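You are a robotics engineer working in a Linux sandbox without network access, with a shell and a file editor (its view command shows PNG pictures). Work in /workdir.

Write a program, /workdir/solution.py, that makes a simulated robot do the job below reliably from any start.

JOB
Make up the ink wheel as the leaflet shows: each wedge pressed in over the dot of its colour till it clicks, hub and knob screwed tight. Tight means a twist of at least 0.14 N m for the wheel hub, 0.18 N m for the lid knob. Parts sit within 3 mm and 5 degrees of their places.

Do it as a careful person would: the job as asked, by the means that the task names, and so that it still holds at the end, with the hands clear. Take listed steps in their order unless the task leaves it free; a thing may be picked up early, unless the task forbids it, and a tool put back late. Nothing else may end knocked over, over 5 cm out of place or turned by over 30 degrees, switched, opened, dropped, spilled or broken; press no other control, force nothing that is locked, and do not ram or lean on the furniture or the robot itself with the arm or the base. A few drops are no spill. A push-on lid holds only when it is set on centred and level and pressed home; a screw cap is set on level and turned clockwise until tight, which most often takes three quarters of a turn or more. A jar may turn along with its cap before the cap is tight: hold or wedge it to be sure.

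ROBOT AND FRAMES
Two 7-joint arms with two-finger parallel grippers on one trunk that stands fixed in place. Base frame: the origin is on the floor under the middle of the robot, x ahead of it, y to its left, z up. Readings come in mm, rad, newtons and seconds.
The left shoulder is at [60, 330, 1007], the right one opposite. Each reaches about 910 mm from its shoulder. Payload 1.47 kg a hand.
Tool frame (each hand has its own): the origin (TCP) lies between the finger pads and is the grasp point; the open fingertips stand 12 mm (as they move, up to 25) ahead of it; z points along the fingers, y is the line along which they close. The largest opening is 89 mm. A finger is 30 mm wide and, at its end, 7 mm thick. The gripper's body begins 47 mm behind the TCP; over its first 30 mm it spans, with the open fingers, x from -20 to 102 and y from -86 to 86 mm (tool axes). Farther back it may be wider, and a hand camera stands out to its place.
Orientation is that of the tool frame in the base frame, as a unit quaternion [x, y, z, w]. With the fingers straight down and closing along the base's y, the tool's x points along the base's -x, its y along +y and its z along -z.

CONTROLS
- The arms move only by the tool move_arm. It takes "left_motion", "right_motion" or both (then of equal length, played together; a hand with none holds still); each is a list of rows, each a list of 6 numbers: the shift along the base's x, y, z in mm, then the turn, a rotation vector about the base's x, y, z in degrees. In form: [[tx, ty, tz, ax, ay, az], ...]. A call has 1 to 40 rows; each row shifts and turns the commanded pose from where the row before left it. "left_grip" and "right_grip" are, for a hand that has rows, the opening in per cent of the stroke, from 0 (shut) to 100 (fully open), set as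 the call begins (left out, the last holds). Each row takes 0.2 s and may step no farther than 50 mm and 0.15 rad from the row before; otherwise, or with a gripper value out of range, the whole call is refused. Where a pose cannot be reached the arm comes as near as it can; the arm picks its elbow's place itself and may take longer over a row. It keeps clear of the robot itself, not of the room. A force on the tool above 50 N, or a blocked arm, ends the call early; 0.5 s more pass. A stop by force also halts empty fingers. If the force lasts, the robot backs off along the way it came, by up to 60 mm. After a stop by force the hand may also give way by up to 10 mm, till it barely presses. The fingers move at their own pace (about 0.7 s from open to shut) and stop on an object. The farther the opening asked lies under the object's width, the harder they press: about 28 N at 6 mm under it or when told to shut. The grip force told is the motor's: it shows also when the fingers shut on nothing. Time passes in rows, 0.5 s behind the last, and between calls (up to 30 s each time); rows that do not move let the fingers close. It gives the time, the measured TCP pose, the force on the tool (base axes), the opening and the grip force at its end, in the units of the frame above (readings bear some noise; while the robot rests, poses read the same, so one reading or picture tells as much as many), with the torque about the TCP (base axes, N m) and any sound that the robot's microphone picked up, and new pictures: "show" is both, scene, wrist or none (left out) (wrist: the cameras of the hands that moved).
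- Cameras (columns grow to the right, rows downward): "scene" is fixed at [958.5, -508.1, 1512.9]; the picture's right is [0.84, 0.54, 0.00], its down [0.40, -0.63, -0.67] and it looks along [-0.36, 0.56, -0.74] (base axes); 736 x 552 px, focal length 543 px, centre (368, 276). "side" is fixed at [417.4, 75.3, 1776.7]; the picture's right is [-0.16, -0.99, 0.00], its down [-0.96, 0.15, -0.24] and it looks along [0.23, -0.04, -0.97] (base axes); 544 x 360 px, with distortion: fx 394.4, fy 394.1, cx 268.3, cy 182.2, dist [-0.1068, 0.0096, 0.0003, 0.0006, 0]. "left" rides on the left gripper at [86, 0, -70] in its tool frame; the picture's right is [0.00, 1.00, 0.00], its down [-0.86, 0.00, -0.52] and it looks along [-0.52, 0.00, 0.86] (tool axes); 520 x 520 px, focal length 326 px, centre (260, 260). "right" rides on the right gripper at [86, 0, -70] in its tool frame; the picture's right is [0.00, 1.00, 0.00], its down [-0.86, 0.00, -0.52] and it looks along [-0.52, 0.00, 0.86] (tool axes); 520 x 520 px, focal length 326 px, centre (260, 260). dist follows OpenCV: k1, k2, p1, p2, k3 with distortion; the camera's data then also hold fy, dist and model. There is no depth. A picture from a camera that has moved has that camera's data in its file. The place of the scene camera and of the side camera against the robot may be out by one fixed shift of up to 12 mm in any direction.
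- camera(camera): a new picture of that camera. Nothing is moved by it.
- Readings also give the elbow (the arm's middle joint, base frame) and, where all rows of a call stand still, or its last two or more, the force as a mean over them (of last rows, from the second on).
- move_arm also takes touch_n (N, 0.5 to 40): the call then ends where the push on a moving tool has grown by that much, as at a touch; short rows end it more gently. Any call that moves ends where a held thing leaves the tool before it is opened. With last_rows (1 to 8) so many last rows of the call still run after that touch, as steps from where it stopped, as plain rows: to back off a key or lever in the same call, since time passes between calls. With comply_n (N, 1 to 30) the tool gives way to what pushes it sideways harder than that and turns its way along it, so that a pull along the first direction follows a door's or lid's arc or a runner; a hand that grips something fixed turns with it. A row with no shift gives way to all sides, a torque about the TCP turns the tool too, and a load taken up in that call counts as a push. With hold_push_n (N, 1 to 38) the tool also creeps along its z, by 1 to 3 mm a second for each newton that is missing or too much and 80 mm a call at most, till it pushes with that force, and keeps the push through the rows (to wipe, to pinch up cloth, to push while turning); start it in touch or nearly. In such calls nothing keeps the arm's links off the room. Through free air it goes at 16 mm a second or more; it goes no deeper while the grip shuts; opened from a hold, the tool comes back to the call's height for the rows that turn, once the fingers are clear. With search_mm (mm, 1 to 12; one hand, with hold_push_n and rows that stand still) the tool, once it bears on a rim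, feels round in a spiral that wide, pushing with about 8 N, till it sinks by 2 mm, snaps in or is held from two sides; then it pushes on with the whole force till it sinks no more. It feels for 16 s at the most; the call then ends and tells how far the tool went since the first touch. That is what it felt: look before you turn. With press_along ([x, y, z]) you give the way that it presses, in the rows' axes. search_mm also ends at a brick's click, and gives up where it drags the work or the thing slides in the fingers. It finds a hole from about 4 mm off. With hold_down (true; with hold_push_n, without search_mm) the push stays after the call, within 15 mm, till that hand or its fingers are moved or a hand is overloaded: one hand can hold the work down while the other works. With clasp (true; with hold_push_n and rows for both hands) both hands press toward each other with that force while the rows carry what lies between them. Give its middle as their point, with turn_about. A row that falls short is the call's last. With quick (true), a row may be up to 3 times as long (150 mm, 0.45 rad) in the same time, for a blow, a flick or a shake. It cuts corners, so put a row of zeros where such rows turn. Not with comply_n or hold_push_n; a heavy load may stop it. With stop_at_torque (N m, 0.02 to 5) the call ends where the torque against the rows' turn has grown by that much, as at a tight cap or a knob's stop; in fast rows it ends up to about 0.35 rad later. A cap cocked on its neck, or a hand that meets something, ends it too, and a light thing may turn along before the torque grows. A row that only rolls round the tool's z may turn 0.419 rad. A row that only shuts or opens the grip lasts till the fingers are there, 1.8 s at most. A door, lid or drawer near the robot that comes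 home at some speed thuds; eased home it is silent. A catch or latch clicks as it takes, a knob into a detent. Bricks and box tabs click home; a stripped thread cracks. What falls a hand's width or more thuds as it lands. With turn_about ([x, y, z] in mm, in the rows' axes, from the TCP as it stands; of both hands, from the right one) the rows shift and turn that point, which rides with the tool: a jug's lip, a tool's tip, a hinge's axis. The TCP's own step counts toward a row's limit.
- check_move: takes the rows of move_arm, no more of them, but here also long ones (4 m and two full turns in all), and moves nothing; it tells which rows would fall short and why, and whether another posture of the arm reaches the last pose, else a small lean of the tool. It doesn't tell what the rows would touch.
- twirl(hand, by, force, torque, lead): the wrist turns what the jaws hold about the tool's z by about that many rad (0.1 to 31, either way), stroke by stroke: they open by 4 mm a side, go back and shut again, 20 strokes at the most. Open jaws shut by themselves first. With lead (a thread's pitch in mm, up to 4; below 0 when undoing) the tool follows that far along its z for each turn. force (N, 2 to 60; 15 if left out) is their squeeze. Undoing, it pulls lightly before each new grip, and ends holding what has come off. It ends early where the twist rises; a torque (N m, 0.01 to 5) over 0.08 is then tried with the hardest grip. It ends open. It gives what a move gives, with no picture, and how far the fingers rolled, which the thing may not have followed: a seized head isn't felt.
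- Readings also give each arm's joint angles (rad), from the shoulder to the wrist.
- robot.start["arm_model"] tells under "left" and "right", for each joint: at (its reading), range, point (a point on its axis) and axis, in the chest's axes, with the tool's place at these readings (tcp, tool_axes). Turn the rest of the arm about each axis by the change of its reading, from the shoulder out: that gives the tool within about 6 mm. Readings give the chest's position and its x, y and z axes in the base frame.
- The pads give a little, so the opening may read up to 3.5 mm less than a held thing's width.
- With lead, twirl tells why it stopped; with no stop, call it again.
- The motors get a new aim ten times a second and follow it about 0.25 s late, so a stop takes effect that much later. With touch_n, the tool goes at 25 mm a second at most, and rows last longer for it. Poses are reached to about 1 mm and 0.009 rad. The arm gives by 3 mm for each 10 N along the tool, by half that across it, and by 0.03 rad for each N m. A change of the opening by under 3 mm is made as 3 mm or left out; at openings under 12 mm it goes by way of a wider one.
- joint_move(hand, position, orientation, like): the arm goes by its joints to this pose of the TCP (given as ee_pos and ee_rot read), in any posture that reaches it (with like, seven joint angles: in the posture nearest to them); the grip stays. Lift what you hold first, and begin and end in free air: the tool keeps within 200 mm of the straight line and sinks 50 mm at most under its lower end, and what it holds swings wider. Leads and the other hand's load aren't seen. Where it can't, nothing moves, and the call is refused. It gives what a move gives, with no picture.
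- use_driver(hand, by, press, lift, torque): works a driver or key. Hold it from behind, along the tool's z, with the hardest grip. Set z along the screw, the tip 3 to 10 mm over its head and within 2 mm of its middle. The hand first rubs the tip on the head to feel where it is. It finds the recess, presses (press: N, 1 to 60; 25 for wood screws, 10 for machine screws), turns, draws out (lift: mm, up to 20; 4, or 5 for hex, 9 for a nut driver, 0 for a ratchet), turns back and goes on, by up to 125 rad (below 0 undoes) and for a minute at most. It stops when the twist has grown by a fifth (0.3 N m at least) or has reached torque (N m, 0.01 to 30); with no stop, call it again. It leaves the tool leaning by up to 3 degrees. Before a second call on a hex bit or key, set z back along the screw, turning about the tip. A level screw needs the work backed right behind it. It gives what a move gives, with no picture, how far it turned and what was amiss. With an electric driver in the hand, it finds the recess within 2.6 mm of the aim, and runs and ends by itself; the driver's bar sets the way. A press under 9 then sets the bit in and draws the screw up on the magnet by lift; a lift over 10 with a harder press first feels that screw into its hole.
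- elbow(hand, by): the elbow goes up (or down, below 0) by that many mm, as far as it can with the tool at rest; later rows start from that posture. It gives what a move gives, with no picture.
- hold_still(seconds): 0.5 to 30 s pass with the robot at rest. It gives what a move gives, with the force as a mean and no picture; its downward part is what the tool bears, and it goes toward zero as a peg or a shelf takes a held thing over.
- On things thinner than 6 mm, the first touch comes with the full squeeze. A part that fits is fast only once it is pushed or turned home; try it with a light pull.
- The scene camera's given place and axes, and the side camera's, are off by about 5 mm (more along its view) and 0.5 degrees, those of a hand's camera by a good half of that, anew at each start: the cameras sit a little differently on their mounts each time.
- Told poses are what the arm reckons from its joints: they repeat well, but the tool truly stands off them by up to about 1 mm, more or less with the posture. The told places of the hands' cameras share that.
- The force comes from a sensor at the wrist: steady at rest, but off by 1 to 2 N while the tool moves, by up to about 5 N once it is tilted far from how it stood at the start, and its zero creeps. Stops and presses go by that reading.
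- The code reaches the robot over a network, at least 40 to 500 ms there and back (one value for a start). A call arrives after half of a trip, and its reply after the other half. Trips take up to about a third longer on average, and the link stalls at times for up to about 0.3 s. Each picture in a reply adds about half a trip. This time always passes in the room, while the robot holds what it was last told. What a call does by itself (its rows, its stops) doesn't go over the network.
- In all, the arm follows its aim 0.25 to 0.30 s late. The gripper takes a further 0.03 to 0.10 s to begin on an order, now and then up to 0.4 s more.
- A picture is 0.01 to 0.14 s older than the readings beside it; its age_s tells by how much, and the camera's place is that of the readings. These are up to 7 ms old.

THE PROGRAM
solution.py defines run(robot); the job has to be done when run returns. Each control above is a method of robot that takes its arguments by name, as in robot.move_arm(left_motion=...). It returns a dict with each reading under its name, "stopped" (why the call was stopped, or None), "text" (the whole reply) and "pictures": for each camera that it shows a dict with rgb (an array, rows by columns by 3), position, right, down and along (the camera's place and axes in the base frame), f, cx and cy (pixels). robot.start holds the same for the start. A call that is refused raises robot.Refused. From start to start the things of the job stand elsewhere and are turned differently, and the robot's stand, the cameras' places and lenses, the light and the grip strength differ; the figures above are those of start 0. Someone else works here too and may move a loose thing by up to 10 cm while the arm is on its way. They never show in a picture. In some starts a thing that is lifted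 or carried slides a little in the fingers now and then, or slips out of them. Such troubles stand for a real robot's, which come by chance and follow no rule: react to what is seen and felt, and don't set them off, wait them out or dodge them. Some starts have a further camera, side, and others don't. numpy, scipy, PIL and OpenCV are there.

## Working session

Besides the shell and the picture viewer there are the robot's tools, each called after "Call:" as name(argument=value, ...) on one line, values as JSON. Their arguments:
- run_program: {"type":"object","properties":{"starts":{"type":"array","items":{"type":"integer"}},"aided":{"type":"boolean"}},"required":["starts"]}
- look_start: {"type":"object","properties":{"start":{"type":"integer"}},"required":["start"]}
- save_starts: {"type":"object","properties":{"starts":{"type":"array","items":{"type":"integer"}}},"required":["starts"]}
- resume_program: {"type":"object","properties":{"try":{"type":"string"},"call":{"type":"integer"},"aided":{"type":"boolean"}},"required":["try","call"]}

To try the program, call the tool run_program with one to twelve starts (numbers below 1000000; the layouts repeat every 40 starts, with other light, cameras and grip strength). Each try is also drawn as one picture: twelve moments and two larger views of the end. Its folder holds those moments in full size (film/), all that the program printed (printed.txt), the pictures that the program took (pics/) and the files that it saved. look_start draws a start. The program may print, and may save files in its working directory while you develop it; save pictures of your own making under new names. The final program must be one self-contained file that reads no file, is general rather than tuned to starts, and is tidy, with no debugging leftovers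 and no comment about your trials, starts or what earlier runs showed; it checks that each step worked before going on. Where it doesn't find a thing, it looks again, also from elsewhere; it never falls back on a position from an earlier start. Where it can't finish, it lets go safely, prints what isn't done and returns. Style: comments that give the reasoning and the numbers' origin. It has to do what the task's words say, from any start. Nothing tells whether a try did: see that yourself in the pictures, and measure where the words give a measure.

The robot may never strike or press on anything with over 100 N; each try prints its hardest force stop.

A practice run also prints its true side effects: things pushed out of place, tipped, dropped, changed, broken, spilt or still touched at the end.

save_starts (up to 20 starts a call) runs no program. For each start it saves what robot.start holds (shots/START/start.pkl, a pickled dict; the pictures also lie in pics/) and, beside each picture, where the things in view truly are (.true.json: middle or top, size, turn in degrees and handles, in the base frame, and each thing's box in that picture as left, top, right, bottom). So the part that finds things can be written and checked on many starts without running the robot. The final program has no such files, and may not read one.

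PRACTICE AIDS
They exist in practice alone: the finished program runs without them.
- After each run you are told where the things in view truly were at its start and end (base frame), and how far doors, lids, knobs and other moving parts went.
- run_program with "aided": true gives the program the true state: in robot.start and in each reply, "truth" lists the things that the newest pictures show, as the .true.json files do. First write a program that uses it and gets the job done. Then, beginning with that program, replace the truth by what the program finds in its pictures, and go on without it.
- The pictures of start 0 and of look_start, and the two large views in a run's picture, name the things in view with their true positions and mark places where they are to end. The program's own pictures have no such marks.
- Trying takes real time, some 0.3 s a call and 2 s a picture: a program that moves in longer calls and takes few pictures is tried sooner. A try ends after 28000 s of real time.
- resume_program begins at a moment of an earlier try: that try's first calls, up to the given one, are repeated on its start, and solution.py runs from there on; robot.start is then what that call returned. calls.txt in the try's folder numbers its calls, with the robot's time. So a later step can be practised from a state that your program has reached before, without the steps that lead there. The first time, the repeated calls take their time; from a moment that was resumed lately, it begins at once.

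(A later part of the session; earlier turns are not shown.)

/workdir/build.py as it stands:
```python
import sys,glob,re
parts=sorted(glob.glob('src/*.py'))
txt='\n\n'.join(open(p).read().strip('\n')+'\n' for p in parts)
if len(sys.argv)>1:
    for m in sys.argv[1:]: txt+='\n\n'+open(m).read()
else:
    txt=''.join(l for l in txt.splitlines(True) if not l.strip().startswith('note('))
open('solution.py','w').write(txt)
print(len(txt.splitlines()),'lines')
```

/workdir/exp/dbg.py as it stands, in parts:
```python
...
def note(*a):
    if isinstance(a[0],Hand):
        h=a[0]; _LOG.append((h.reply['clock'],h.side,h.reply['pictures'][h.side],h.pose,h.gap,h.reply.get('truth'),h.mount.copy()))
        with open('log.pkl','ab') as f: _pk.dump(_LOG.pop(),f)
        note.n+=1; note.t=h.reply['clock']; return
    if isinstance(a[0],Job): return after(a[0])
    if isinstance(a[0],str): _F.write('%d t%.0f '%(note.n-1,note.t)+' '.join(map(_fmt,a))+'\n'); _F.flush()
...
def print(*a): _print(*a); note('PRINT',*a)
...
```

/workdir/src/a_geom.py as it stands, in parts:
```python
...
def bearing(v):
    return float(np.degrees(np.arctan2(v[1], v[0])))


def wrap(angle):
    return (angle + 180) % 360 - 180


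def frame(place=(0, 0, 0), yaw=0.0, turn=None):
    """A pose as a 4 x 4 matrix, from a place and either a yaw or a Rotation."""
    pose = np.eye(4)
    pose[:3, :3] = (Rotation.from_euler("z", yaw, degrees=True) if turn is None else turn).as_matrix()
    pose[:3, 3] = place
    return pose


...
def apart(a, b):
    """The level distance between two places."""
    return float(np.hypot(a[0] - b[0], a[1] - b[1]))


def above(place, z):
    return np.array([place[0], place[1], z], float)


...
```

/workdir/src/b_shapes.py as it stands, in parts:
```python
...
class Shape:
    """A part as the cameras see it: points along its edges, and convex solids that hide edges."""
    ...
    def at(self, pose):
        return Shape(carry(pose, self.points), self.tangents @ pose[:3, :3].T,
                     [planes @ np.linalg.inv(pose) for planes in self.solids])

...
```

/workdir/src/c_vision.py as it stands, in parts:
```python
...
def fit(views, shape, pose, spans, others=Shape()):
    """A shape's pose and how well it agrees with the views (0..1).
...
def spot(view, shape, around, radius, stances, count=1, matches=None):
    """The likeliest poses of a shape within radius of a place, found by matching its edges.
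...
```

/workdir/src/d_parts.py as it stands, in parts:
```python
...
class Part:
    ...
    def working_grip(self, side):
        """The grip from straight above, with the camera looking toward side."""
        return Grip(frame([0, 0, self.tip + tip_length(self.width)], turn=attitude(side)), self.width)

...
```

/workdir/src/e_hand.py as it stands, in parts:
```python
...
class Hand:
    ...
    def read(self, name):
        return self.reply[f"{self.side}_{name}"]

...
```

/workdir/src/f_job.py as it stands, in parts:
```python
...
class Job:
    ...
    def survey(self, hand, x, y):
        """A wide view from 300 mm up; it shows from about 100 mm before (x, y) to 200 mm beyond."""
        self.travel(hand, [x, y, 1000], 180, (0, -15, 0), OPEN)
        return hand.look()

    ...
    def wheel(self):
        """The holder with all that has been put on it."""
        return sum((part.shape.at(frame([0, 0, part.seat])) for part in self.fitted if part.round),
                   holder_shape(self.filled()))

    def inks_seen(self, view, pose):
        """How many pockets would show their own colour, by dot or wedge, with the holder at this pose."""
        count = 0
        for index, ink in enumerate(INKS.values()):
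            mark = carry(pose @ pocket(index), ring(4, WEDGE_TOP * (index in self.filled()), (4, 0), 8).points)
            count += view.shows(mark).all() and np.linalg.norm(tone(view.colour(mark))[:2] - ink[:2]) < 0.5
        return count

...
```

```bash
cd /workdir && cat src/d*.py; sed -n 1,76p src/e_hand.py; sed -n 139,260p src/e_hand.py
```

```text
# The loose parts

# Tones of the inks in the order of their dots, clockwise; measured on wedges in light and shade.
INKS = {"red": (2.09, -0.19, -1.35), "orange": (1.27, -1.56, -1.2), "yellow": (0.35, -2.36, -0.95),
        "green": (-1.2, -1.18, -1.35), "teal": (-1.71, 0.02, -1.2), "blue": (-0.66, 1.24, -1.25),
        "purple": (0.7, 1.33, -1.25), "pink": (1.03, 0.35, -0.8), "brown": (0.62, -0.48, -1.45)}
# The wedges in the order of the leaflet's steps 2 to 4.
LEAFLET = ("yellow", "orange", "red", "blue", "teal", "green", "brown", "pink", "purple")
WHITE, BLACK = (0.05, -0.1, -0.7), (-0.05, 0.0, -1.8)  # the tones of hub and lid, and of the knob

# A way to pinch a part: the middle between two faces, the line of closing, the width, how far
# the faces reach from that middle along x, y and z, and the height that the fingers must stay above.
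Hold = namedtuple("Hold", "middle line width reach floor", defaults=[-np.inf])
# One use of a hold: the tool's pose in the part's frame, the width, and how far it is from the best use.
Grip = namedtuple("Grip", "tool width flaw", defaults=[0])


def tipped(angle, about):
    """The turn by an angle about the level axis at the bearing about."""
    return Rotation.from_rotvec(angle * heading(about), degrees=True)


def faces(view, pose, point, normal):
    """Whether a view looks at a face of a part from over 17 degrees above that face."""
    sight = carry(np.linalg.inv(pose), view.eye) - point
    return sight @ normal > 0.3 * np.linalg.norm(sight) and view.shows(carry(pose, [point]))[0]


def pad_missing(views, pose):
    """Whether a wedge that seems to stand about level at this pose is in truth upside down.

    The pad is 2.5 times darker than the body. So the sides' upper edge is on average no brighter than
    their middle, and upside down about twice as bright. A white sheen leaves the channels' spread alone.
    """
    corners, steps = trapezium(), []
    for view, (a, b) in product(views, zip(corners, np.roll(corners, -1, 0))):
        if faces(view, pose, [*(a + b) / 2, 15], heading(bearing(b - a) - 90)):
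            side = np.linspace(a, b, 12)[2:-2]
            edge, middle = (view.colour(carry(pose, [[*point, z] for point in side for z in heights]))
                            for heights in (range(18, 23), range(12, 16)))
            steps.append(np.log((np.ptp(edge) + 1e-4) / (np.ptp(middle) + 1e-4)))
    note("pad", np.sort(steps))
    return tilt_of(pose) < 40 and len(steps) > 1 and np.mean(steps) > 0.25


def hole_shows(views, pose):
    """Whether the end of the knob that seems to be its top at this pose has the hole, which is quite black."""
    hole, rest = (carry(pose, ring(radius, 14.3).points) for radius in (1.2, 7))
    shares = [view.colour(hole).sum() / (view.colour(rest).sum() + 1e-5)
              for view in views if faces(view, pose, [0, 0, 14.3], [0, 0, 1])]
    note("hole", np.array(shares))
    return min(shares, default=1) < 0.25


class Part:
    """A loose part. For work it is pinched along its x, width apart, with the fingertips at height tip.

    face marks points on its top that show its colour, holds are its other grips, rests the ways it may lie,
    and overturned tells from views whether it is upside down. A wedge has the index of its pocket.
    For the round parts, seat is the height of the foot on the finished wheel, perch the same when it stands
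    on the pin's top, torque the twist asked for, and screw_tip the fingertips' height while it is screwed.
    """

    def __init__(self, name, shape, colours, face, radius, top, width, tip, holds, rests,
                 overturned=None, index=None, seat=None, perch=None, torque=None, screw_tip=None):
        self.name, self.shape, self.colours, self.face = name, shape, colours, face.points
        self.radius, self.top, self.width, self.tip = radius, top, width, tip
        self.holds, self.rests, self.overturned, self.index = holds, rests, overturned, index
        self.seat, self.perch, self.torque, self.screw_tip = seat, perch, torque, screw_tip
        self.round = index is None
        self.upright = [frame(yaw=yaw) for yaw in ([0] if self.round else range(0, 360, 8))]
        self.middle = np.array([0, 0, shape.points[:, 2].mean()])
        self.hull = np.r_[shape.points, shape.points * [1, 1, 0], [[0, 0, top]]]
        self.pose = None  # how it was last seen
        self.home = None  # a flat, free place within reach to put it down on

    @property
    def place(self):
        return carry(self.pose, self.middle)

    def span(self, pose):
        """The heights of the part's lowest and highest point, were it at this pose."""
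        heights = carry(pose, self.hull)[:, 2]
        return heights.min(), heights.max()

    def matches(self, light, tolerance=None):
        """Which lights are of the part's colours and of no other ink; neighbouring inks are 1.1 or more apart."""
        tones = tone(light)
        near = unlikeness(tones, self.colours).min(-1) < (tolerance or (0.65 if self.round else 0.9))
        return near & (self.round or unlikeness(tones, list(INKS.values())).argmin(-1) == self.index)

    def cover(self, view, pose):
        """The share of the part's top face that has its colour, were it at this pose."""
        points = carry(pose, self.face)
        return float(np.mean(self.matches(view.sample(view.project(points)), 0.65) & view.shows(points)))

    def fill(self, view, pose):
        """The same for all that lies just inside its edges."""
        points = carry(pose, self.middle + 0.85 * (self.shape.points - self.middle))
        points = points[self.shape.at(pose).hides(points, view.eye)]
        return float(np.mean(self.matches(view.sample(view.project(points))) & view.shows(points)))

    def spans(self, shift, turn):
        """The bounds for a fit that leaves the part free in every way that shows."""
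        return {0: shift, 1: shift, 2: 2 * shift, 3: turn, 4: turn, **({} if self.round else {5: turn})}

    def sightings(self, view, areas, count):
        """Likely places of the part in a view, as (score, pose), the best first.

        Each area is a place on the ground that the part may stand on, and a radius.
        """
        places, found = [], []
        for around, radius in areas:
            z = around[2] + self.face[:, 2].mean()
            places += [above(place, around[2]) for place in patches(view, self.colours, around, radius, z, count)]
            if self.round:
                # White on the grey trays is a poor patch, but a circle is quickly matched everywhere.
                places += [pose[:3, 3] for pose in spot(view, self.shape, around, radius, self.upright, count)]
        for place in places:
            pose = spot(view, self.shape, place, 18, self.upright)[0]
            spans = {0: 2, 1: 2, 2: 6} if self.round else {0: 2, 1: 2, 5: 5, 2: 6}
            pose, agreement = fit([view], self.shape, pose, spans)
            found.append((agreement * self.cover(view, pose) ** 2, pose))
        return sorted(found, key=lambda sighting: -sighting[0])

    def puzzle_out(self, views, around, grounds, others):
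        """The score and pose of a part that may lie any way up, on ground at one of these heights.

        The first view is from straight above.
        """
        shape, found = self.shape.at(frame(-self.middle)), []

        def judged(pose, agreement):
            sunk = self.span(pose)[0] < TABLE - 3
            return (not sunk) * agreement * np.mean([self.fill(view, pose) for view in views]), pose

        for ground, rest in product(grounds, self.rests):
            stances = [frame(yaw=yaw) @ frame(turn=rest) for yaw in range(0, 360, 8)]
            middle = above(around, ground - rest.apply(self.hull - self.middle)[:, 2].min())
            pose = spot(views[0], shape, middle, 22, stances, matches=self.matches)[0]
            # It may lie on other things, so it is first sought along the line of sight.
            sight = frame(pose[:3, 3], turn=Rotation.align_vectors([pose[:3, 3] - views[0].eye], [[0, 0, 1]])[0])
            stance = np.linalg.inv(sight) @ pose
            sight, _ = fit(views, shape.at(stance), sight, {2: 16, 0: 2, 1: 2}, others)
            pose = sight @ stance @ frame(-self.middle)
            found.append(judged(*fit(views, self.shape, pose, self.spans(1.5, 8), others)))
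        # Either way up its outline is much the same, so the best are tried both ways, in two rounds.
        turned_over = frame(self.middle, turn=tipped(180, 0)) @ frame(-self.middle)
        for count, shift in ((5, 2.5), (2, 1)):
            found.sort(key=lambda entry: -entry[0])
            found += [judged(*fit(views, self.shape, pose @ way, self.spans(shift, 4), others))
                      for _, pose in found[:count] for way in (np.eye(4), turned_over)]
        score, pose = max(found, key=lambda entry: entry[0])
        if self.overturned:
            other, _ = fit(views, self.shape, pose @ turned_over, self.spans(1.5, 3), others)
            if tilt_of(pose) > 140:
                pose, other = other, pose
            if self.overturned(views, pose):
                pose = other
        return score, pose

    def working_grip(self, side):
        """The grip from straight above, with the camera looking toward side."""
        return Grip(frame([0, 0, self.tip + tip_length(self.width)], turn=attitude(side)), self.width)

    def grips(self, pose):
        """All grips on the part at this pose for which the hand leans by under 45 degrees."""
        for hold, flip, swing in product(self.holds, (0, 180), range(0, 360, 6)):
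            turn = (Rotation.align_vectors([hold.line], [[0, 1, 0]])[0]
                    * Rotation.from_euler("zy", [flip, swing], degrees=True)).as_matrix()
            if (pose[:3, :3] @ turn)[2, 2] > -0.7:
                continue
            # The tips go at least 3 mm over the edge of the faces, and rather 8.
            edge = np.linalg.norm(turn[:, 2] * hold.reach)
            for overlap, aside in product((8, 5.5, 3), (0, -8, 8)):
                tool = frame(hold.middle + turn @ [aside, 0, overlap - edge - tip_length(hold.width)])
                tool[:3, :3] = turn
                if carry(tool, hand_points(hold.width))[:, 2].min() > hold.floor:
                    flaw = 3 * (8 - overlap) + abs(aside) + 10 * abs(hold.width - self.width) ** 0.1
                    yield Grip(tool, hold.width, flaw)

    def righting(self, grip):
        """The least tilt with which the part can be set down in this grip, as a Rotation.

        The hand has to stay off the ground. It leans by up to 40 degrees, or by up to 65 if that is
        needed to bring the tilt down to 40: from under 50 each part falls onto its foot.
        """
        back = -grip.tool[:3, 2]
        axis, full = bearing(back) - 90, np.degrees(np.arccos(np.clip(back[2], -1, 1)))
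        angles = np.arange(max(0, full - 65, min(40, full - 40)), full + 3, 3)
        ups = np.cos(np.radians(angles))[:, None] * [0, 0, 1] + np.sin(np.radians(angles))[:, None] * heading(axis + 90)
        points = carry(grip.tool, hand_points(grip.width + 7))
        clear = (points @ ups.T).min(0) > (self.hull @ ups.T).min(0) + 2
        return tipped(angles[clear.argmax() if clear.any() else -1], axis)


def all_parts():
    # A wedge is held by its parallel faces, by a flank and the corner across from it, or by top and foot.
    holds = [Hold((0, 0, 8.5), (1, 0, 0), WEDGE_WIDTH, (0, 7, 11.5)),
             Hold((3, 0, 10), (0, 0, 1), WEDGE_TOP, (14, 14, 0))]
    holds += [Hold((8.8, -3.7 * side, 8.5), heading(110 * side), 39.3, (0, 0, 9)) for side in (1, -1)]
    # It rests on its foot, an end or a flank, or leans on something; the leans are about 20 degrees apart.
    rests = [tipped(0, 0)] + [tipped(90, about) for about in (90, -90, -20, -160)]
    rests += [tipped(angle, about) for angle, step in ((20, 60), (42, 36), (65, 30)) for about in range(0, 360, step)]
    face = polygon(trapezium(3), 19) + polygon(trapezium(8), 19)
    parts = {}
    for index, (name, pad) in enumerate(INKS.items()):
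        # The body is of a purer and brighter colour than the pad.
        body = np.multiply(pad, [1.3, 1.3, 1]) + [0, 0, 0.2]
        parts[name] = Part(f"{name} wedge", WEDGE, [pad, body], face, 28, WEDGE_TOP, WEDGE_WIDTH, 12, holds, rests,
                           pad_missing, index)

    def all_round(low, high, width, floor=-np.inf):
        return [Hold((0, 0, (low + high) / 2), heading(angle), width, (0, 0, (high - low) / 2), floor)
                for angle in range(0, 180, 15)]

    # Seats and perches follow from the stack: plateau, hub's shoulder, lid's boss. The twists are the job's.
    rests = [tipped(angle, 0) for angle in range(0, 181, 10)]
    parts["hub"] = Part("wheel hub", HUB, [WHITE], ring(18, 16) + ring(7, 27), 23, 52.5, 21.6, 18.8,
                        all_round(16.5, 28, 21.6, 17) + all_round(0, 16, 44.5), rests[:14],
                        seat=8.7, perch=STUD_TOP, torque=0.14, screw_tip=22.3)
    parts["lid"] = Part("lid", LID, [WHITE], ring(11, 35) + ring(7, 35), 72, 35, 29.6, 24.5,
                        all_round(23, 35, 29.6, 23), rests[:5], seat=16, perch=38.5)
    parts["knob"] = Part("lid knob", KNOB, [BLACK], ring(10, 14) + ring(7, 10), 14, 17.2, 27.3, 4,
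                         all_round(0, 14.3, 27.3), rests, hole_shows, seat=51, perch=61.3, torque=0.18, screw_tip=5.5)
    return parts
# The hands

DOWN = Rotation.from_quat([0, 1, 0, 0])
STILL = [0.0] * 6
CAMERA = (86.25, 0, -69.9)  # a hand's camera in the tool's frame


class Setback(Exception):
    """A try at a step went wrong; the step looks again and starts over."""


class Stuck(Exception):
    """The job can't go on."""


def attitude(yaw, lean=(0, 0, 0)):
    """Fingers down with the camera looking toward yaw, then leant by a rotation vector."""
    return Rotation.from_rotvec(lean, degrees=True) * Rotation.from_euler("z", yaw, degrees=True) * DOWN


def yaw_and_lean(pose):
    """The inverse of attitude, for a pose of the tool."""
    axis = np.cross([0, 0, -1], pose[:3, 2])
    lean = (180 - tilt_of(pose)) * axis / max(np.linalg.norm(axis), 1e-9)
    return bearing(Rotation.from_rotvec(-lean, degrees=True).apply(-pose[:3, 0])), lean


class Hand:
    """One arm. Rows add to the commanded pose, so that pose (aim, yaw, lean) is kept here."""

    def __init__(self, robot, side):
        self.robot, self.side = robot, side
        self.sign = 1 if side == "left" else -1
        self.shoulder = np.add(robot.start["chest position"], robot.start["arm_model"][side]["point"][0])
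        self.reply = robot.start
        self.mount, self.shifts = np.zeros(6), []
        # The part in the fingers, its pose in the tool's frame, and its width between them.
        self.held, self.load, self.width = None, None, None
        self.yaw = self.yaw_at(self.place, np.degrees(self.read("joint angles")[6]) + 180)
        self.resync()

    def read(self, name):
        return self.reply[f"{self.side}_{name}"]

    @property
    def place(self):
        return np.array(self.read("ee_pos"), float)

    @property
    def pose(self):
        return frame(self.place, turn=Rotation.from_quat(self.read("ee_rot")))

    @property
    def gap(self):
        return self.read("finger_gap")

    def resync(self):
        """After a stop, the commanded pose is the one that is read."""
        self.aim = self.place
        yaw, self.lean = yaw_and_lean(self.pose)
        self.yaw += wrap(yaw - self.yaw)

    def azimuth(self, place):
        return bearing(np.asarray(place)[:2] - self.shoulder[:2])

    def roll(self, place, yaw):
        """About where the last joint stands: 180 with the camera on the far side, 0 and 360 at its ends."""
        return (self.sign * (yaw - self.azimuth(place))) % 360

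    def yaw_at(self, place, roll):
        return self.azimuth(place) + self.sign * roll

    def outward(self, place, angle):
        """The lean that points the fingers away from the shoulder."""
        return angle * heading(self.azimuth(place) - 90)

    def home_in(self, place, rise, yaw, lean=(0, 0, 0), force=3, tolerance=0.7):
        """Come to a place exactly, along the fingers from rise before it; tells whether a touch came first.

        The arm keeps to its line best in slow descents, mostly to 0.4 mm; what is left is steered out.
        """
        along = attitude(yaw, lean).apply([0, 0, 1])
        for allowance in (1, 1, 1.2, 1.4, 1.7, 2.1):
            self.move(place - rise * along, yaw, lean)
            if apart(self.place, place - rise * along) < 3:
                touched = self.touch(place[2], force, 1, along)
                if touched or apart(self.place, place) < allowance * tolerance:
                    return touched
            note("off", self.place - place)
            self.aim[:2] = self.place[:2]
        raise Setback("the arm does not get there")

    def touch(self, z, force, step=0.8, way=(0, 0, -1)):
        """Sink toward height z till the push has grown by force; tells whether it did."""
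        slope = np.array(way) / -way[2]
        while self.aim[2] > z + 0.01:
            count = int(min(40, np.ceil((self.aim[2] - z) / step)))
            row = slope * min(step, (self.aim[2] - z) / count)
            if self.play([[*row.tolist(), 0, 0, 0]] * count, touch_n=force):
                self.aim = self.aim + slope * (self.aim[2] - self.place[2])
                return True
            self.aim = self.aim + count * row
        return False

    def press(self, force):
        """Push down with this force from where the fingers touch; tells whether it snapped.

        Under 22 N the arm gives outward by about 2 mm and would take the work along, so the rows slant back.
        """
        back = -0.2 * heading(self.azimuth(self.aim))
        self.play([[back[0], back[1], -0.8, 0, 0, 0]] * 25, touch_n=force)
        self.resync()
        return "snap" in self.reply["text"]

    def grip(self, gap):
        self.play([STILL], gap)

    def release(self, gap):
        self.held = None
        self.grip(gap)

    def spin(self):
        """A long clockwise stroke; tells whether the twist rose above the 0.04 N m of a free thread."""
        stopped = self.play([STILL] * 4 + [[0, 0, 0, 0, 0, -10]] * 30, hold_push_n=9, stop_at_torque=0.09)
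        note("spin", wrap(self.yaw - yaw_and_lean(self.pose)[0]) % 360, self.place, stopped, self.gap, said(self.reply))
        self.yaw -= 150
        self.resync()
        return stopped

    def tighten(self, push, zero):
        """A slow clockwise stroke, ended if the fingers slide down; gives the twist at rest after each 3 degrees."""
        self.play([STILL] * 6, hold_push_n=push)
        start, twists = self.place[2], []
        while len(twists) < 12 and self.place[2] > start - 2:
            self.play([[0, 0, 0, 0, 0, -1]] * 3, hold_push_n=push)
            twists.append(self.read("torque")[2] - zero)
        note("tighten", push, np.array(twists), self.place[2] - start, self.read("grip_force"), said(self.reply))
        self.resync()
        return twists

    def look(self):
        """A view from this hand's camera; the still row brings readings that belong to the picture."""
        self.play([STILL], show="wrist")
        picture = self.reply["pictures"][self.side]
        # The told camera stands off the told tool by a steady shift of up to 1 mm. It is taken out,
        # or it would count twice whenever the hand turns round between picking and placing.
        self.shifts.append(picture["position"] - carry(self.pose, CAMERA))
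        picture["position"] = picture["position"] - np.mean(self.shifts, 0)
        note(self)
        return View(picture, self.pose, self.gap, self.mount)
```

```bash
cd /workdir && cat src/c_vision.py; cat runs/035_start171/pics/582_right.json; ls exp | tr '\n' ' '; cat exp/dbg.py
```

```text
# Seeing

class View:
    """One picture of a hand's camera. mount is that camera's error of place and axes."""

    def __init__(self, picture, tool, gap, mount):
        # Blur mixes light, not pixel values, so edges are true only with the gamma undone.
        self.light = (picture["rgb"].astype(np.float32) / 255) ** 2.2
        self.told = np.eye(4)
        self.told[:3] = np.transpose([picture[name] for name in ("right", "down", "along", "position")])
        self.focal, self.centre = picture["f"], np.array([picture["cx"], picture["cy"]]) - 0.5
        self.tool, self.fingers = tool, fingers_shape(gap).at(tool)
        self.remount(mount)

    def remount(self, mount):
        self.pose = nudged(self.told, mount)
        self.eye = self.pose[:3, 3]

    def project(self, points):
        v = (points - self.eye) @ self.pose[:3, :3]
        return self.centre + self.focal * v[..., :2] / np.maximum(v[..., 2:], 1)

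    def onto(self, points, z):
        """Where the lines of sight through these points meet the level plane at height z."""
        return self.eye + (points - self.eye) * (z - self.eye[2]) / (points[..., 2:] - self.eye[2])

    def shows(self, points):
        """Which points are in the picture, clear of the fingers and of the gripper's body."""
        u, v = self.project(points).T
        height, width = self.light.shape[:2]
        inside = (u > 4) & (u < width - 5) & (v > 4) & (v < 0.92 * height)
        return inside & ~self.fingers.hides(points, self.eye)

    def sample(self, pixels):
        """The light at an array of pixels."""
        flat = pixels.reshape(len(pixels), -1, 2).astype(np.float32)
        light = cv2.remap(self.light, flat, None, cv2.INTER_CUBIC, borderMode=cv2.BORDER_REPLICATE)
        return light.clip(0).reshape(*pixels.shape[:-1], 3)

    def colour(self, points):
        """The median light of these points."""
        return np.median(self.sample(self.project(points)), 0)

    def plan(self, low, high, z, grain):
        """The level plane at height z as a map, its grid of places, and which of them are seen."""
        x, y = np.meshgrid(np.arange(low[0], high[0], grain), np.arange(low[1], high[1], grain), indexing="ij")
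        grid = np.stack([x, y, np.full_like(x, z)], -1)
        return self.sample(self.project(grid)), grid, self.shows(grid.reshape(-1, 3)).reshape(x.shape)


def contrast(a, b):
    """How far two lights differ, plainly and as a share of 0..1 that is alike in light and shade.

    A change of brightness alone counts a third, since shadows make such edges too.
    The share is a half where the lights differ by 6 per cent, a few times the pictures' grain.
    """
    step, level = a - b, (a + b) / 2 + 0.004
    size = np.linalg.norm(level, axis=-1)
    shade = (step * level).sum(-1) / size
    plain = np.sqrt(np.maximum((step ** 2).sum(-1) - 0.89 * shade ** 2, 0))
    return plain, plain / (plain + 0.06 * size + 0.001)


class Edges:
    """The edge points of a shape that a view should show, and the contrast met across each."""

    def __init__(self, view, shape, pose, reach, others=Shape()):
        placed = shape.at(pose)
        seen = view.shows(placed.points) & ~(placed + others).hides(placed.points, view.eye)
        self.view, self.points = view, shape.points[seen]
        self.pixels = view.project(placed.points[seen])
        along = view.project(placed.points[seen] + 0.1 * placed.tangents[seen]) - self.pixels
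        along /= np.linalg.norm(along, axis=1, keepdims=True) + 1e-9
        self.normals = along[:, ::-1] * [1, -1]
        self.middle = int(2 * reach)
        across = np.arange(-self.middle - 2, self.middle + 3)[:, None] / 2
        if seen.any():
            cuts = self.pixels[:, None] + across * self.normals[:, None]
            light = sum(view.sample(cuts + s * along[:, None]) for s in (-1.5, 0, 1.5)) / 3
        else:
            light = np.zeros((0, len(across), 3))
        self.plain, self.share = contrast(light[:, 4:], light[:, :-4])

    def shift(self, pose):
        """How many pixels each point moves across its edge if the shape takes this pose."""
        return ((self.view.project(carry(pose, self.points)) - self.pixels) * self.normals).sum(1)

    def peaks(self):
        """Where each point's edge truly runs (px across it), and a weight: 0 where there is none."""
        rows = np.arange(len(self.points))
        best = self.plain.argmax(1)
        inner = best.clip(1, 2 * self.middle - 1)
        a, b, c = (self.plain[rows, inner + k] for k in (-1, 0, 1))
        offset = (inner - self.middle + ((a - c) / (2 * (a - 2 * b + c) - 1e-9)).clip(-1, 1)) / 2
        return offset, np.where(best == inner, self.share[rows, inner], 0)


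def moved(pose, axes, amounts):
    """As nudged, for some of the six axes."""
    return nudged(pose, np.asarray(amounts) @ np.eye(6)[list(axes)])


def rates_of(found, pose, axes):
    """Pixels that each edge point moves per mm or degree, a column for each axis."""
    return np.transpose([np.concatenate([edges.shift(moved(pose, [axis], [0.1])) for edges in found])
                         for axis in axes]) * 10


def search(views, shape, pose, spans, others):
    """The pose, within spans of the one given, that lays the most edges on contrast."""
    rates = rates_of([Edges(view, shape, pose, 1, others) for view in views], pose, spans)
    if len(rates) < 12:
        return pose
    travel = np.abs(rates).max(0) * list(spans.values()) + 1e-6
    share = np.concatenate([Edges(view, shape, pose, np.ceil(travel.sum()) + 1, others).share for view in views])
    # Steps of about a pixel; where that would make over 17 of them, the contrast is smeared to suit.
    counts = np.minimum(np.ceil(travel), 8).astype(int)
    share = cv2.GaussianBlur(share ** 2, (0, 1), max(1, 0.8 * max(travel / counts)))
    ranges = [np.linspace(-span, span, 2 * count + 1) for span, count in zip(spans.values(), counts)]
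    candidates = np.stack(np.meshgrid(*ranges), -1).reshape(-1, len(spans))
    columns = np.rint(share.shape[1] // 2 + 2 * candidates @ rates.T).astype(int)
    return moved(pose, spans, candidates[share[np.arange(len(share)), columns].sum(1).argmax()])


def fit(views, shape, pose, spans, others=Shape()):
    """A shape's pose and how well it agrees with the views (0..1).

    spans tells how far from the pose given to seek: {axis: mm or degrees}, where the axes 0 to 2
    are shifts and 3 to 5 are turns, all in the shape's own frame.
    """
    middle = frame(shape.points.mean(0))
    shape, pose, axes = shape.at(np.linalg.inv(middle)), pose @ middle, list(spans)
    for scale in (1, 0.4):
        for first in range(0, len(axes), 3):
            pose = search(views, shape, pose, {axis: scale * spans[axis] for axis in axes[first:first + 3]}, others)
    for reach in (2, 1.5, 1.5):
        found = [Edges(view, shape, pose, reach, others) for view in views]
        offset, weight = np.concatenate([edges.peaks() for edges in found], 1)
        if np.count_nonzero(weight) < 12:
            return pose @ np.linalg.inv(middle), 0.0
        rates, amounts = rates_of(found, pose, axes), np.zeros(len(axes))
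        for _ in range(6):
            # Cauchy weights: an edge that is 0.5 px off counts half.
            pull = rates.T * weight ** 2 / (1 + ((rates @ amounts - offset) / 0.5) ** 2)
            amounts = np.linalg.solve(pull @ rates + 0.01 * np.eye(len(axes)), pull @ offset)
        pose = moved(pose, axes, amounts)
    return pose @ np.linalg.inv(middle), float(np.mean(weight * (np.abs(rates @ amounts - offset) < 0.8)))


def edge_field(light):
    """A map's edges as vectors of doubled angle: alike for both senses, opposed when crossing."""
    light = cv2.GaussianBlur(light, (0, 0), 0.7)
    level = light + 0.004
    size = np.linalg.norm(level, axis=-1, keepdims=True)
    dx, dy = (step - 0.67 * level * (step * level).sum(-1, keepdims=True) / size ** 2
              for step in np.gradient(light, axis=(0, 1)))
    xx, yy, xy = ((a * b).sum(-1) for a, b in ((dx, dx), (dy, dy), (dx, dy)))
    field = np.stack([xx - yy, 2 * xy], -1) / ((xx + yy)[..., None] + (0.03 * size + 0.0005) ** 2)
    return cv2.GaussianBlur(field.astype(np.float32), (0, 0), 0.9)


def summits(score, count, spacing):
    """The cells of a map's highest values, at least spacing cells apart."""
    score, cells = score.astype(np.float32), []
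    for _ in range(count):
        i, j = np.unravel_index(score.argmax(), score.shape)
        cells.append((i, j))
        cv2.circle(score, (int(j), int(i)), int(spacing), -1.0, -1)
    return cells


def spot(view, shape, around, radius, stances, count=1, matches=None):
    """The likeliest poses of a shape within radius of a place, found by matching its edges.

    stances are the poses to try, told from that place. matches, if given, tells which lights
    are of the shape's colour; the score then grows with their share just inside its edges.
    """
    around = np.asarray(around, float)
    z = around[2] + shape.points[:, 2].mean()
    grain = max(1.0, 1.3 * (view.eye[2] - z) / view.focal)
    half = int((np.linalg.norm(shape.points, axis=1).max() + 15) / grain)
    reach = (int(radius / grain) + half) * grain
    light, grid, seen = view.plan(around - reach, around + reach + grain / 2, z, grain)
    field = edge_field(light) * seen[..., None]
    colour = None if matches is None else (matches(light) & seen).astype(np.float32)
    scores = []
    for stance in stances:
        placed = shape.at(frame(around) @ stance)
        free = ~placed.hides(placed.points, view.eye)
        start, end = (view.onto(points[free], z) for points in (placed.points, placed.points + placed.tangents))
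        cells = np.rint((start - around)[:, :2] / grain + half).astype(int).clip(0, 2 * half)
        doubled = 2 * np.arctan2(*(end - start).T[1::-1])
        template = np.zeros((2 * half + 1, 2 * half + 1, 2), np.float32)
        np.add.at(template, tuple(cells.T), -np.c_[np.cos(doubled), np.sin(doubled)])
        scores.append(cv2.matchTemplate(field, template, cv2.TM_CCORR) / len(cells))
        if matches is not None:
            inside = np.zeros(template.shape[:2], np.float32)
            np.add.at(inside, tuple(np.rint(0.85 * cells + 0.15 * cells.mean(0)).astype(int).T), 1 / len(cells))
            scores[-1] *= cv2.matchTemplate(colour, inside, cv2.TM_CCORR) ** 2
    which = np.argmax(scores, 0)
    return [frame(above(grid[i + half, j + half], around[2])) @ stances[which[i, j]]
            for i, j in summits(np.max(scores, 0), count, 20 / grain)]


def tone(light):
    """Colour as ln(red / green), ln(blue / green) and, with less weight, ln(brightness)."""
    log = np.log(light + 0.002)
    return np.stack([log[..., 0] - log[..., 1], log[..., 2] - log[..., 1], 0.4 * log.mean(-1)], -1)


def unlikeness(tones, colours):
    """How far each tone is from each of some colours, along a new last axis."""
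    return np.linalg.norm(tones[..., None, :] - colours, axis=-1)


def patches(view, colours, around, radius, z, count):
    """Places at height z where a patch of one of these tones stands out from nearly all its surround."""
    around, grain = np.asarray(around, float), 2.0
    light, grid, seen = view.plan(around - radius - 34, around + radius + 34, z, grain)
    tones = cv2.GaussianBlur(tone(light), (0, 0), 1.5)
    # 34 mm is beyond the outline of any patch sought, seen from its middle.
    shifts = np.rint(34 / grain * heading(np.arange(0, 360, 45.0))[:, :2]).astype(int)
    steps = np.sort([np.linalg.norm(tones - np.roll(tones, shift, (0, 1)), axis=-1) for shift in shifts], 0)[1]
    score = np.exp(-unlikeness(tones, colours).min(-1) ** 2 / 0.4) * steps / (steps + 0.3) * seen
    score = cv2.GaussianBlur(score, (0, 0), 2.5) * (np.abs(grid - around)[..., :2].max(-1) <= radius)
    return [grid[cell] for cell in summits(score, count, 25 / grain) if score[cell] > 0.1]


def mount_error(views, shape, poses):
    """The camera's mount error that makes all views agree on one pose of the shape on the table.

    poses are the shape's poses as fitted in each view.
    """
    marks = []
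    for view, pose in zip(views, poses):
        edges = Edges(view, shape, pose, 1.5)
        offset, weight = edges.peaks()
        marks.append((edges, edges.pixels + offset[:, None] * edges.normals, weight))
    first = frame(above(poses[0][:3, 3], TABLE), bearing(poses[0][:, 0]))

    def misfit(x):
        pose, errors = moved(first, (0, 1, 5), x[6:9]), []
        for (edges, pixels, weight), stray in zip(marks, x[9:].reshape(-1, 3)):
            edges.view.remount(x[:6])
            found = edges.view.project(carry(pose, edges.points) + stray)
            errors.append(weight * ((found - pixels) * edges.normals).sum(1))
        # The pulls toward zero: mounts spread by 3 mm and 0.3 degrees, told poses stray by 0.2 mm.
        return np.concatenate(errors + [x[:6] / [3, 3, 3, 0.3, 0.3, 0.3], x[9:] / 0.2])

    return least_squares(misfit, np.zeros(9 + 3 * len(views))).x[:6]
{"position": [574.1, -55.9, 945.6], "right": [0.1101, 0.994, 0.001], "down": [0.8498, -0.0947, 0.5184], "along": [0.5154, -0.0562, -0.8552], "f": 326.2, "cx": 260.0, "cy": 260.0, "age_s": 0.037}dbg.py e1.py e10.py e11.py e12.py e13.py e14.py e2.py e3.py e4.py e5.py e6.py e7.py e8.py e9.py import pickle as _pk
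np.set_printoptions(suppress=True,precision=2,linewidth=200)
_LOG=[]; _F=open('notes.txt','w')
def said(r): return [l[:60] for l in r['text'].split('\n') if not l.startswith(('left_','right_','chest','clock','left j','right j')) and 'as much as was asked' not in l]
def _fmt(a):
    if isinstance(a,np.ndarray) and a.shape==(4,4): return str(np.r_[a[:3,3],bearing(a[:,0])])
    if isinstance(a,(float,np.floating)): return '%.2f'%a
    return str(a)
def note(*a):
    if isinstance(a[0],Hand):
        h=a[0]; _LOG.append((h.reply['clock'],h.side,h.reply['pictures'][h.side],h.pose,h.gap,h.reply.get('truth'),h.mount.copy()))
        with open('log.pkl','ab') as f: _pk.dump(_LOG.pop(),f)
        note.n+=1; note.t=h.reply['clock']; return
    if isinstance(a[0],Job): return after(a[0])
    if isinstance(a[0],str): _F.write('%d t%.0f '%(note.n-1,note.t)+' '.join(map(_fmt,a))+'\n'); _F.flush()
note.n=0; note.t=0
_print=print
def print(*a): _print(*a); note('PRINT',*a)
def after(job): pass
_ANG=[90,50,10,-30,-70,-110,-150,170,130]
def true_load(hand,part,expected):
    T=[t for t in hand.reply.get('truth') or [] if t['name']==('ink wedge' if not part.round else {'wheel hub':'wheel hub','lid':'wheel lid','lid knob':'lid knob'}[part.name])]
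    if not T: return ''
    t=min(T,key=lambda t:np.linalg.norm(t['centre']-expected[:3,3]-[0,0,10])); c=np.array(t['centre'],float)
    if not part.round:
        P=carry(frame(yaw=_ANG[part.index]),np.c_[trapezium(),np.zeros(4)]); c=c-carry(frame(yaw=t['yaw']),(P.max(0)+P.min(0))/2)
    c[2]-=t['size'][2]/2
    return 'true %s tilt %s'%(carry(np.linalg.inv(expected),c),t['tilt'])
_TN={'wheel hub':'wheel hub','lid':'wheel lid','lid knob':'lid knob'}
def true_near(hand,part,pose):
    T=[t for t in hand.reply.get('truth') or [] if t['name']==_TN.get(part.name,'ink wedge')]
    if not T: return ''
    c=carry(pose,part.middle); t=min(T,key=lambda t:np.linalg.norm(t['centre']-c))
    return 'TRUE tilt %s off %.0f'%(t['tilt'],np.linalg.norm(t['centre']-c))
```

```bash
cd /workdir && python3 - <<'E'
t=open('exp/lidhover.py').read()
t=t.replace("            pv=load(","            if not prev or abs(((S.bearing(-v.tool[:,0])-S.bearing(T[i][:2]-[60,-330]))*-1)%360-30)>12: continue\n            pv=load(")
open('exp/lidhover.py','w').write(t)
E
time OMP_NUM_THREADS=1 python3 exp/lidhover.py
cat > exp/lidhover2.py <<'E'
import sys; sys.path.insert(0,'/workdir/exp')
from lidhover import *
from multiprocessing import Pool
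R=pickle.load(open('exp/lidhover.pkl','rb'))
def one(r):
    f,mount,p,t=r
    if p is None: return f+' no prior'
    job=J(); job.fitted=[job.parts[n] for n in S.LEAFLET]+[job.parts['hub']]
    v=load(f,28,mount); lid=job.parts['lid']; ld=np.linalg.inv(lid.working_grip(90).tool); others=lid.shape.at(v.tool@ld)
    shape=job.wheel(); yaw=S.bearing(p[:,0]); around=S.above(t,750)
    pose=S.spot(v,shape,around,25,[S.frame(yaw=y) for y in yaw+np.arange(-20,21,4)])[0]
    sp=pose[:2,3]-around[:2]
    pose=max((pose@S.frame(yaw=40*s) for s in range(9)),key=lambda q:job.inks_seen(v,q))
    pose,_=S.fit([v],shape,pose,{0:2.5,1:2.5,2:8},others)
    pose,a=S.fit([v],shape,pose,{0:1,1:1,5:3,2:1},others)
    return '%s z%.0f spot %s fit %s dz %.1f dyaw %.1f agree %.2f'%(f[5:],t[2],np.round(sp,1),np.round(pose[:2,3]-around[:2],1),pose[2,3]-750,S.wrap(S.bearing(pose[:,0])-yaw+20)%40-20,a)
with Pool(2) as P: print('\n'.join(P.map(one,R)))
E
OMP_NUM_THREADS=1 python3 exp/lidhover2.py
```

```text
35
033_start41/pics/456_right.png z866 spot [2. 2.] fit [2.4 2.3] dz 0.2 dyaw -14.7 agree 0.43
033_start46/pics/499_right.png z866 spot [1. 3.] fit [1.4 2.6] dz 0.1 dyaw -16.7 agree 0.36
033_start52/pics/517_right.png z866 spot [ 6. -1.] fit [ 6.5 -1.1] dz -0.3 dyaw -17.2 agree 0.37
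033_start64/pics/506_right.png z867 spot [3. 1.] fit [3.  1.7] dz -0.0 dyaw -17.9 agree 0.40
033_start66/pics/504_right.png z865 spot [1. 3.] fit [1.5 2.5] dz -0.1 dyaw -18.5 agree 0.42
033_start68/pics/651_right.png z866 spot [2. 2.] fit [2.3 2. ] dz 0.1 dyaw -11.6 agree 0.38
033_start70/pics/561_right.png z865 spot [5. 2.] fit [5.  2.2] dz -0.0 dyaw -19.0 agree 0.41
033_start71/pics/551_right.png z866 spot [4. 2.] fit [4.  1.9] dz 0.4 dyaw -15.8 agree 0.43
033_start73/pics/596_right.png z866 spot [2. 3.] fit [2.6 2.3] dz 0.2 dyaw -17.1 agree 0.39
033_start74/pics/539_right.png z865 spot [3. 2.] fit [3.4 1.7] dz -0.2 dyaw -13.2 agree 0.39
033_start76/pics/549_right.png z866 spot [1. 7.] fit [2.  6.7] dz 0.2 dyaw -18.5 agree 0.38
033_start76/pics/586_right.png z866 spot [1. 0.] fit [ 0.8 -0.3] dz 0.3 dyaw -0.0 agree 0.37
034_start1002/pics/599_right.png z865 spot [3. 2.] fit [3.2 1.4] dz 0.0 dyaw -16.5 agree 0.42
034_start2003/pics/605_right.png z866 spot [4. 2.] fit [4.  1.7] dz 0.4 dyaw -18.4 agree 0.42
034_start3004/pics/519_right.png z865 spot [3. 3.] fit [3.2 2.4] dz 0.6 dyaw -11.7 agree 0.35
034_start4011/pics/606_right.png z866 spot [2. 3.] fit [2.1 2.6] dz 0.4 dyaw -17.0 agree 0.36
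034_start5015/pics/574_right.png z868 spot [2. 1.] fit [1.8 1.2] dz -0.2 dyaw -7.6 agree 0.41
034_start6027/pics/589_right.png z865 spot [ -5. -14.] fit [ -5.2 -13.4] dz 9.2 dyaw -13.1 agree 0.10
034_start7029/pics/555_right.png z867 spot [2. 2.] fit [2.6 1.5] dz 0.2 dyaw -13.2 agree 0.41
034_start77/pics/556_right.png z866 spot [1. 2.] fit [1.6 1.9] dz -0.0 dyaw -16.1 agree 0.37
034_start78/pics/618_right.png z867 spot [3. 2.] fit [2.8 2.5] dz 0.2 dyaw -18.9 agree 0.38
034_start8005/pics/596_right.png z865 spot [ 3. -0.] fit [3.5 0.3] dz 0.3 dyaw -18.7 agree 0.43
035_start107/pics/556_right.png z876 spot [1. 4.] fit [1.6 4.1] dz -1.6 dyaw -18.4 agree 0.42
035_start116/pics/538_right.png z876 spot [2. 4.] fit [2.5 3.6] dz 0.2 dyaw -18.2 agree 0.41
035_start121/pics/465_right.png z876 spot [3. 3.] fit [3.1 2.5] dz 0.6 dyaw -5.7 agree 0.40
035_start126/pics/516_right.png z875 spot [1. 2.] fit [1.4 1.9] dz -0.2 dyaw -17.0 agree 0.41
035_start132/pics/553_right.png z876 spot [5. 3.] fit [4.7 2.6] dz -0.1 dyaw -20.0 agree 0.35
035_start144/pics/472_right.png z875 spot [5. 3.] fit [5.  2.6] dz 0.0 dyaw -17.4 agree 0.42
035_start148/pics/601_right.png z876 spot [2. 3.] fit [1.9 2.6] dz 0.5 dyaw -8.7 agree 0.43
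035_start150/pics/581_right.png z875 spot [0. 2.] fit [0.2 1.6] dz -0.0 dyaw 0.0 agree 0.44
035_start153/pics/495_right.png z876 spot [2. 4.] fit [2.5 3.4] dz 0.2 dyaw -17.7 agree 0.36
035_start165/pics/637_right.png z876 spot [0. 3.] fit [0.2 2.6] dz 0.1 dyaw -16.8 agree 0.37
035_start171/pics/582_right.png z876 spot [4. 3.] fit [4.  3.1] dz -0.2 dyaw -15.9 agree 0.30
035_start171/pics/724_right.png z878 spot [ 0. -1.] fit [-0.1 -1.1] dz 0.3 dyaw 0.0 agree 0.30
035_start187/pics/714_right.png z876 spot [3. 2.] fit [2.9 2.2] dz -0.0 dyaw -15.2 agree 0.35
real	1m31.527s
user	2m36.106s
sys	0m3.029s
```

```bash
cd /workdir && cat > exp/lidon.py <<'E'
import sys; sys.path.insert(0,'/workdir/exp')
from lidhover import *
from multiprocessing import Pool
R=pickle.load(open('exp/lidhover.pkl','rb'))
last={os.path.dirname(r[0]):r for r in R}
def agree(job,v,around,radius,yaws,others=S.Shape()):
    shape=job.wheel()
    pose=S.spot(v,shape,S.above(around,750),radius,[S.frame(yaw=y) for y in yaws])[0]
    pose=max((pose@S.frame(yaw=40*s) for s in range(9)),key=lambda q:job.inks_seen(v,q))
    pose,_=S.fit([v],shape,pose,{0:2.5,1:2.5,2:8},others)
    pose,a=S.fit([v],shape,pose,{0:1,1:1,5:3,2:1},others)
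    return '%.2f(%.0f,%d)'%(a,S.apart(pose[:3,3],around),job.inks_seen(v,pose))
def one(r):
    f,mount,p,t=r
    d=os.path.dirname(f)
    fs=sorted(glob.glob(d+'/*_right.png'),key=lambda f:int(os.path.basename(f).split('_')[0]))
    job=J(); job.fitted=[job.parts[n] for n in S.LEAFLET]+[job.parts['hub'],job.parts['lid']]
    kn=job.parts['knob']; ld=np.linalg.inv(kn.working_grip(90).tool)
    v=load(fs[-2],26,mount)
    a=agree(job,v,t,25,np.arange(0,40,4),kn.shape.at(v.tool@ld))
    n1=agree(job,v,t+[0,60,0],25,np.arange(0,40,4),kn.shape.at(v.tool@ld))
    n2=agree(job,v,t+[40,-45,0],25,np.arange(0,40,4),kn.shape.at(v.tool@ld))
    job.fitted.append(kn)
    v=load(fs[-1],88.9,mount)
    b=agree(job,v,t,25,np.arange(0,40,4))
    n3=agree(job,v,t+[0,45,0],25,np.arange(0,40,4))
    return '%s knob hover %s null %s %s | view %s null %s'%(d[5:-5],a,n1,n2,b,n3)
with Pool(2) as P: print('\n'.join(P.map(one,list(last.values()))))
E
OMP_NUM_THREADS=1 python3 exp/lidon.py
```

```text
033_start41 knob hover 0.41(4,1) null 0.17(21,1) 0.18(8,1) | view 0.37(4,1) null 0.14(33,1)
033_start46 knob hover 0.34(3,1) null 0.16(32,1) 0.15(13,1) | view 0.29(2,1) null 0.14(14,1)
033_start52 knob hover 0.36(7,0) null 0.19(25,0) 0.18(31,0) | view 0.39(6,0) null 0.16(26,1)
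033_start64 knob hover 0.39(3,1) null 0.19(32,0) 0.19(31,1) | view 0.35(3,1) null 0.16(14,1)
033_start66 knob hover 0.38(3,0) null 0.15(33,2) 0.14(12,1) | view 0.39(3,1) null 0.13(23,1)
033_start68 knob hover 0.37(3,0) null 0.13(20,1) 0.14(17,1) | view 0.40(3,1) null 0.13(30,1)
033_start70 knob hover 0.36(5,0) null 0.13(20,0) 0.15(20,1) | view 0.39(6,1) null 0.14(21,1)
033_start71 knob hover 0.40(5,0) null 0.18(33,1) 0.19(10,1) | view 0.41(4,1) null 0.15(21,1)
033_start73 knob hover 0.35(12,0) null 0.15(30,1) 0.16(24,1) | view 0.38(12,1) null 0.13(27,1)
033_start74 knob hover 0.37(4,0) null 0.14(30,1) 0.14(14,1) | view 0.38(3,1) null 0.13(18,1)
033_start76 knob hover 0.35(1,0) null 0.14(30,1) 0.14(34,1) | view 0.39(1,1) null 0.12(13,1)
034_start1002 knob hover 0.38(3,0) null 0.19(33,1) 0.20(30,1) | view 0.42(3,1) null 0.17(14,1)
034_start2003 knob hover 0.40(4,0) null 0.20(32,1) 0.19(10,1) | view 0.43(4,0) null 0.16(18,1)
034_start3004 knob hover 0.31(4,0) null 0.13(29,1) 0.15(1,1) | view 0.35(3,1) null 0.13(30,0)
034_start4011 knob hover 0.35(3,0) null 0.19(27,1) 0.17(10,1) | view 0.35(3,1) null 0.18(18,1)
034_start5015 knob hover 0.38(2,1) null 0.13(22,1) 0.16(4,0) | view 0.40(2,1) null 0.12(32,1)
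034_start6027 knob hover 0.12(9,1) null 0.34(16,2) 0.11(35,1) | view 0.13(26,1) null 0.36(31,1)
034_start7029 knob hover 0.40(3,0) null 0.17(33,1) 0.16(11,1) | view 0.43(2,1) null 0.15(21,1)
034_start77 knob hover 0.34(3,0) null 0.13(34,1) 0.14(27,1) | view 0.38(2,1) null 0.12(27,1)
034_start78 knob hover 0.34(4,0) null 0.14(32,1) 0.16(7,1) | view 0.35(3,1) null 0.12(21,1)
034_start8005 knob hover 0.40(4,1) null 0.16(30,1) 0.17(1,0) | view 0.43(3,1) null 0.14(16,1)
035_start107 knob hover 0.39(5,0) null 0.15(25,0) 0.16(21,1) | view 0.39(5,1) null 0.12(18,1)
035_start116 knob hover 0.38(4,0) null 0.16(28,0) 0.14(14,1) | view 0.40(4,1) null 0.12(24,1)
035_start121 knob hover 0.38(4,0) null 0.14(17,1) 0.18(7,1) | view 0.35(4,1) null 0.14(33,1)
035_start126 knob hover 0.36(2,0) null 0.18(31,1) 0.16(4,1) | view 0.39(2,1) null 0.15(25,1)
035_start132 knob hover 0.32(5,0) null 0.14(26,0) 0.14(8,1) | view 0.35(5,1) null 0.12(20,1)
035_start144 knob hover 0.39(6,1) null 0.17(35,1) 0.16(28,1) | view 0.37(5,1) null 0.15(15,1)
035_start148 knob hover 0.39(3,0) null 0.16(33,1) 0.17(14,0) | view 0.41(3,0) null 0.14(29,0)
035_start150 knob hover 0.38(1,0) null 0.17(31,1) 0.15(21,1) | view 0.41(2,1) null 0.14(12,1)
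035_start153 knob hover 0.33(4,1) null 0.18(27,0) 0.20(9,1) | view 0.32(4,1) null 0.17(26,0)
035_start165 knob hover 0.32(2,0) null 0.15(34,1) 0.14(5,1) | view 0.35(2,0) null 0.12(23,1)
035_start171 knob hover 0.30(1,1) null 0.15(24,1) 0.15(17,1) | view 0.32(1,1) null 0.14(24,1)
035_start187 knob hover 0.33(4,0) null 0.11(33,1) 0.12(15,1) | view 0.36(4,1) null 0.10(24,1)
```

```bash
cd /workdir && cat > exp/lidwide.py <<'E'
import sys; sys.path.insert(0,'/workdir/exp')
from lidhover import *
R=pickle.load(open('exp/lidhover.pkl','rb'))
last={os.path.dirname(r[0]):r for r in R}
num=lambda f:int(os.path.basename(f).split('_')[0])
for d,(f,mount,p,t) in last.items():
    fs=[g for g in sorted(glob.glob(d+'/*_right.png'),key=num) if num(g)>num(f) and tcp(g)[2]>990]
    if fs: print(d,[ (num(g),np.round(tcp(g)[:2]).tolist()) for g in fs], np.round(t))
E
python3 exp/lidwide.py; grep -h "^[0-9]* t[0-9]* holder" runs/032*/notes.txt runs/03[01]*/notes.txt | awk '{print $(NF-1)}' | sort -n | uniq -c | head -20; cat exp/e14.py | head -40
```

```text
runs/033_start52/pics [(530, [599.0, -268.0]), (532, [490.0, -329.0])] [564. -90. 866.]
runs/033_start64/pics [(520, [600.0, -269.0]), (522, [490.0, -330.0])] [552.  74. 867.]
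runs/033_start68/pics [(664, [599.0, -269.0]), (666, [490.0, -329.0])] [ 636. -106.  866.]
runs/033_start71/pics [(564, [601.0, -272.0]), (585, [489.0, -331.0])] [667.  19. 866.]
runs/033_start73/pics [(609, [610.0, -3.0]), (611, [609.0, 77.0])] [666.  35. 866.]
runs/033_start74/pics [(553, [599.0, -270.0]), (555, [489.0, -330.0])] [637. -65. 865.]
runs/034_start6027/pics [(603, [621.0, 1.0])] [655. -42. 865.]
runs/034_start77/pics [(571, [600.0, -269.0])] [678.   4. 866.]
runs/035_start132/pics [(565, [601.0, -269.0]), (568, [490.0, -329.0])] [633. -30. 876.]
runs/035_start144/pics [(488, [599.0, -271.0]), (490, [489.0, -331.0])] [549.  74. 875.]
runs/035_start148/pics [(614, [599.0, -270.0])] [ 643. -101.  876.]
      1 0.16
      1 0.29
      3 0.30
      2 0.31
      2 0.32
      1 0.33
      4 0.34
      5 0.35
     11 0.36
     13 0.37
     14 0.38
      6 0.39
      7 0.40
      7 0.41
      7 0.42
      6 0.43
      6 0.44
      2 0.45
      1 0.46
      2 0.47
SEED=7; SWINGS=[0]
DROP=[p.name for p in all_parts().values()]
```

```bash
cd /workdir && cat > exp/e15.py <<'E'
def after(job):
    for x,y in [(620, 0), (500, 0), (620, 150), (620, -180), (700, -30)]:
        view=job.survey(job.right,x,y)
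    note('final holder',job.holder)
    _pk.dump((job.holder,job.right.mount),open('end.pkl','wb'))
E
python3 build.py exp/dbg.py exp/e15.py
```

```text
1685 lines
```

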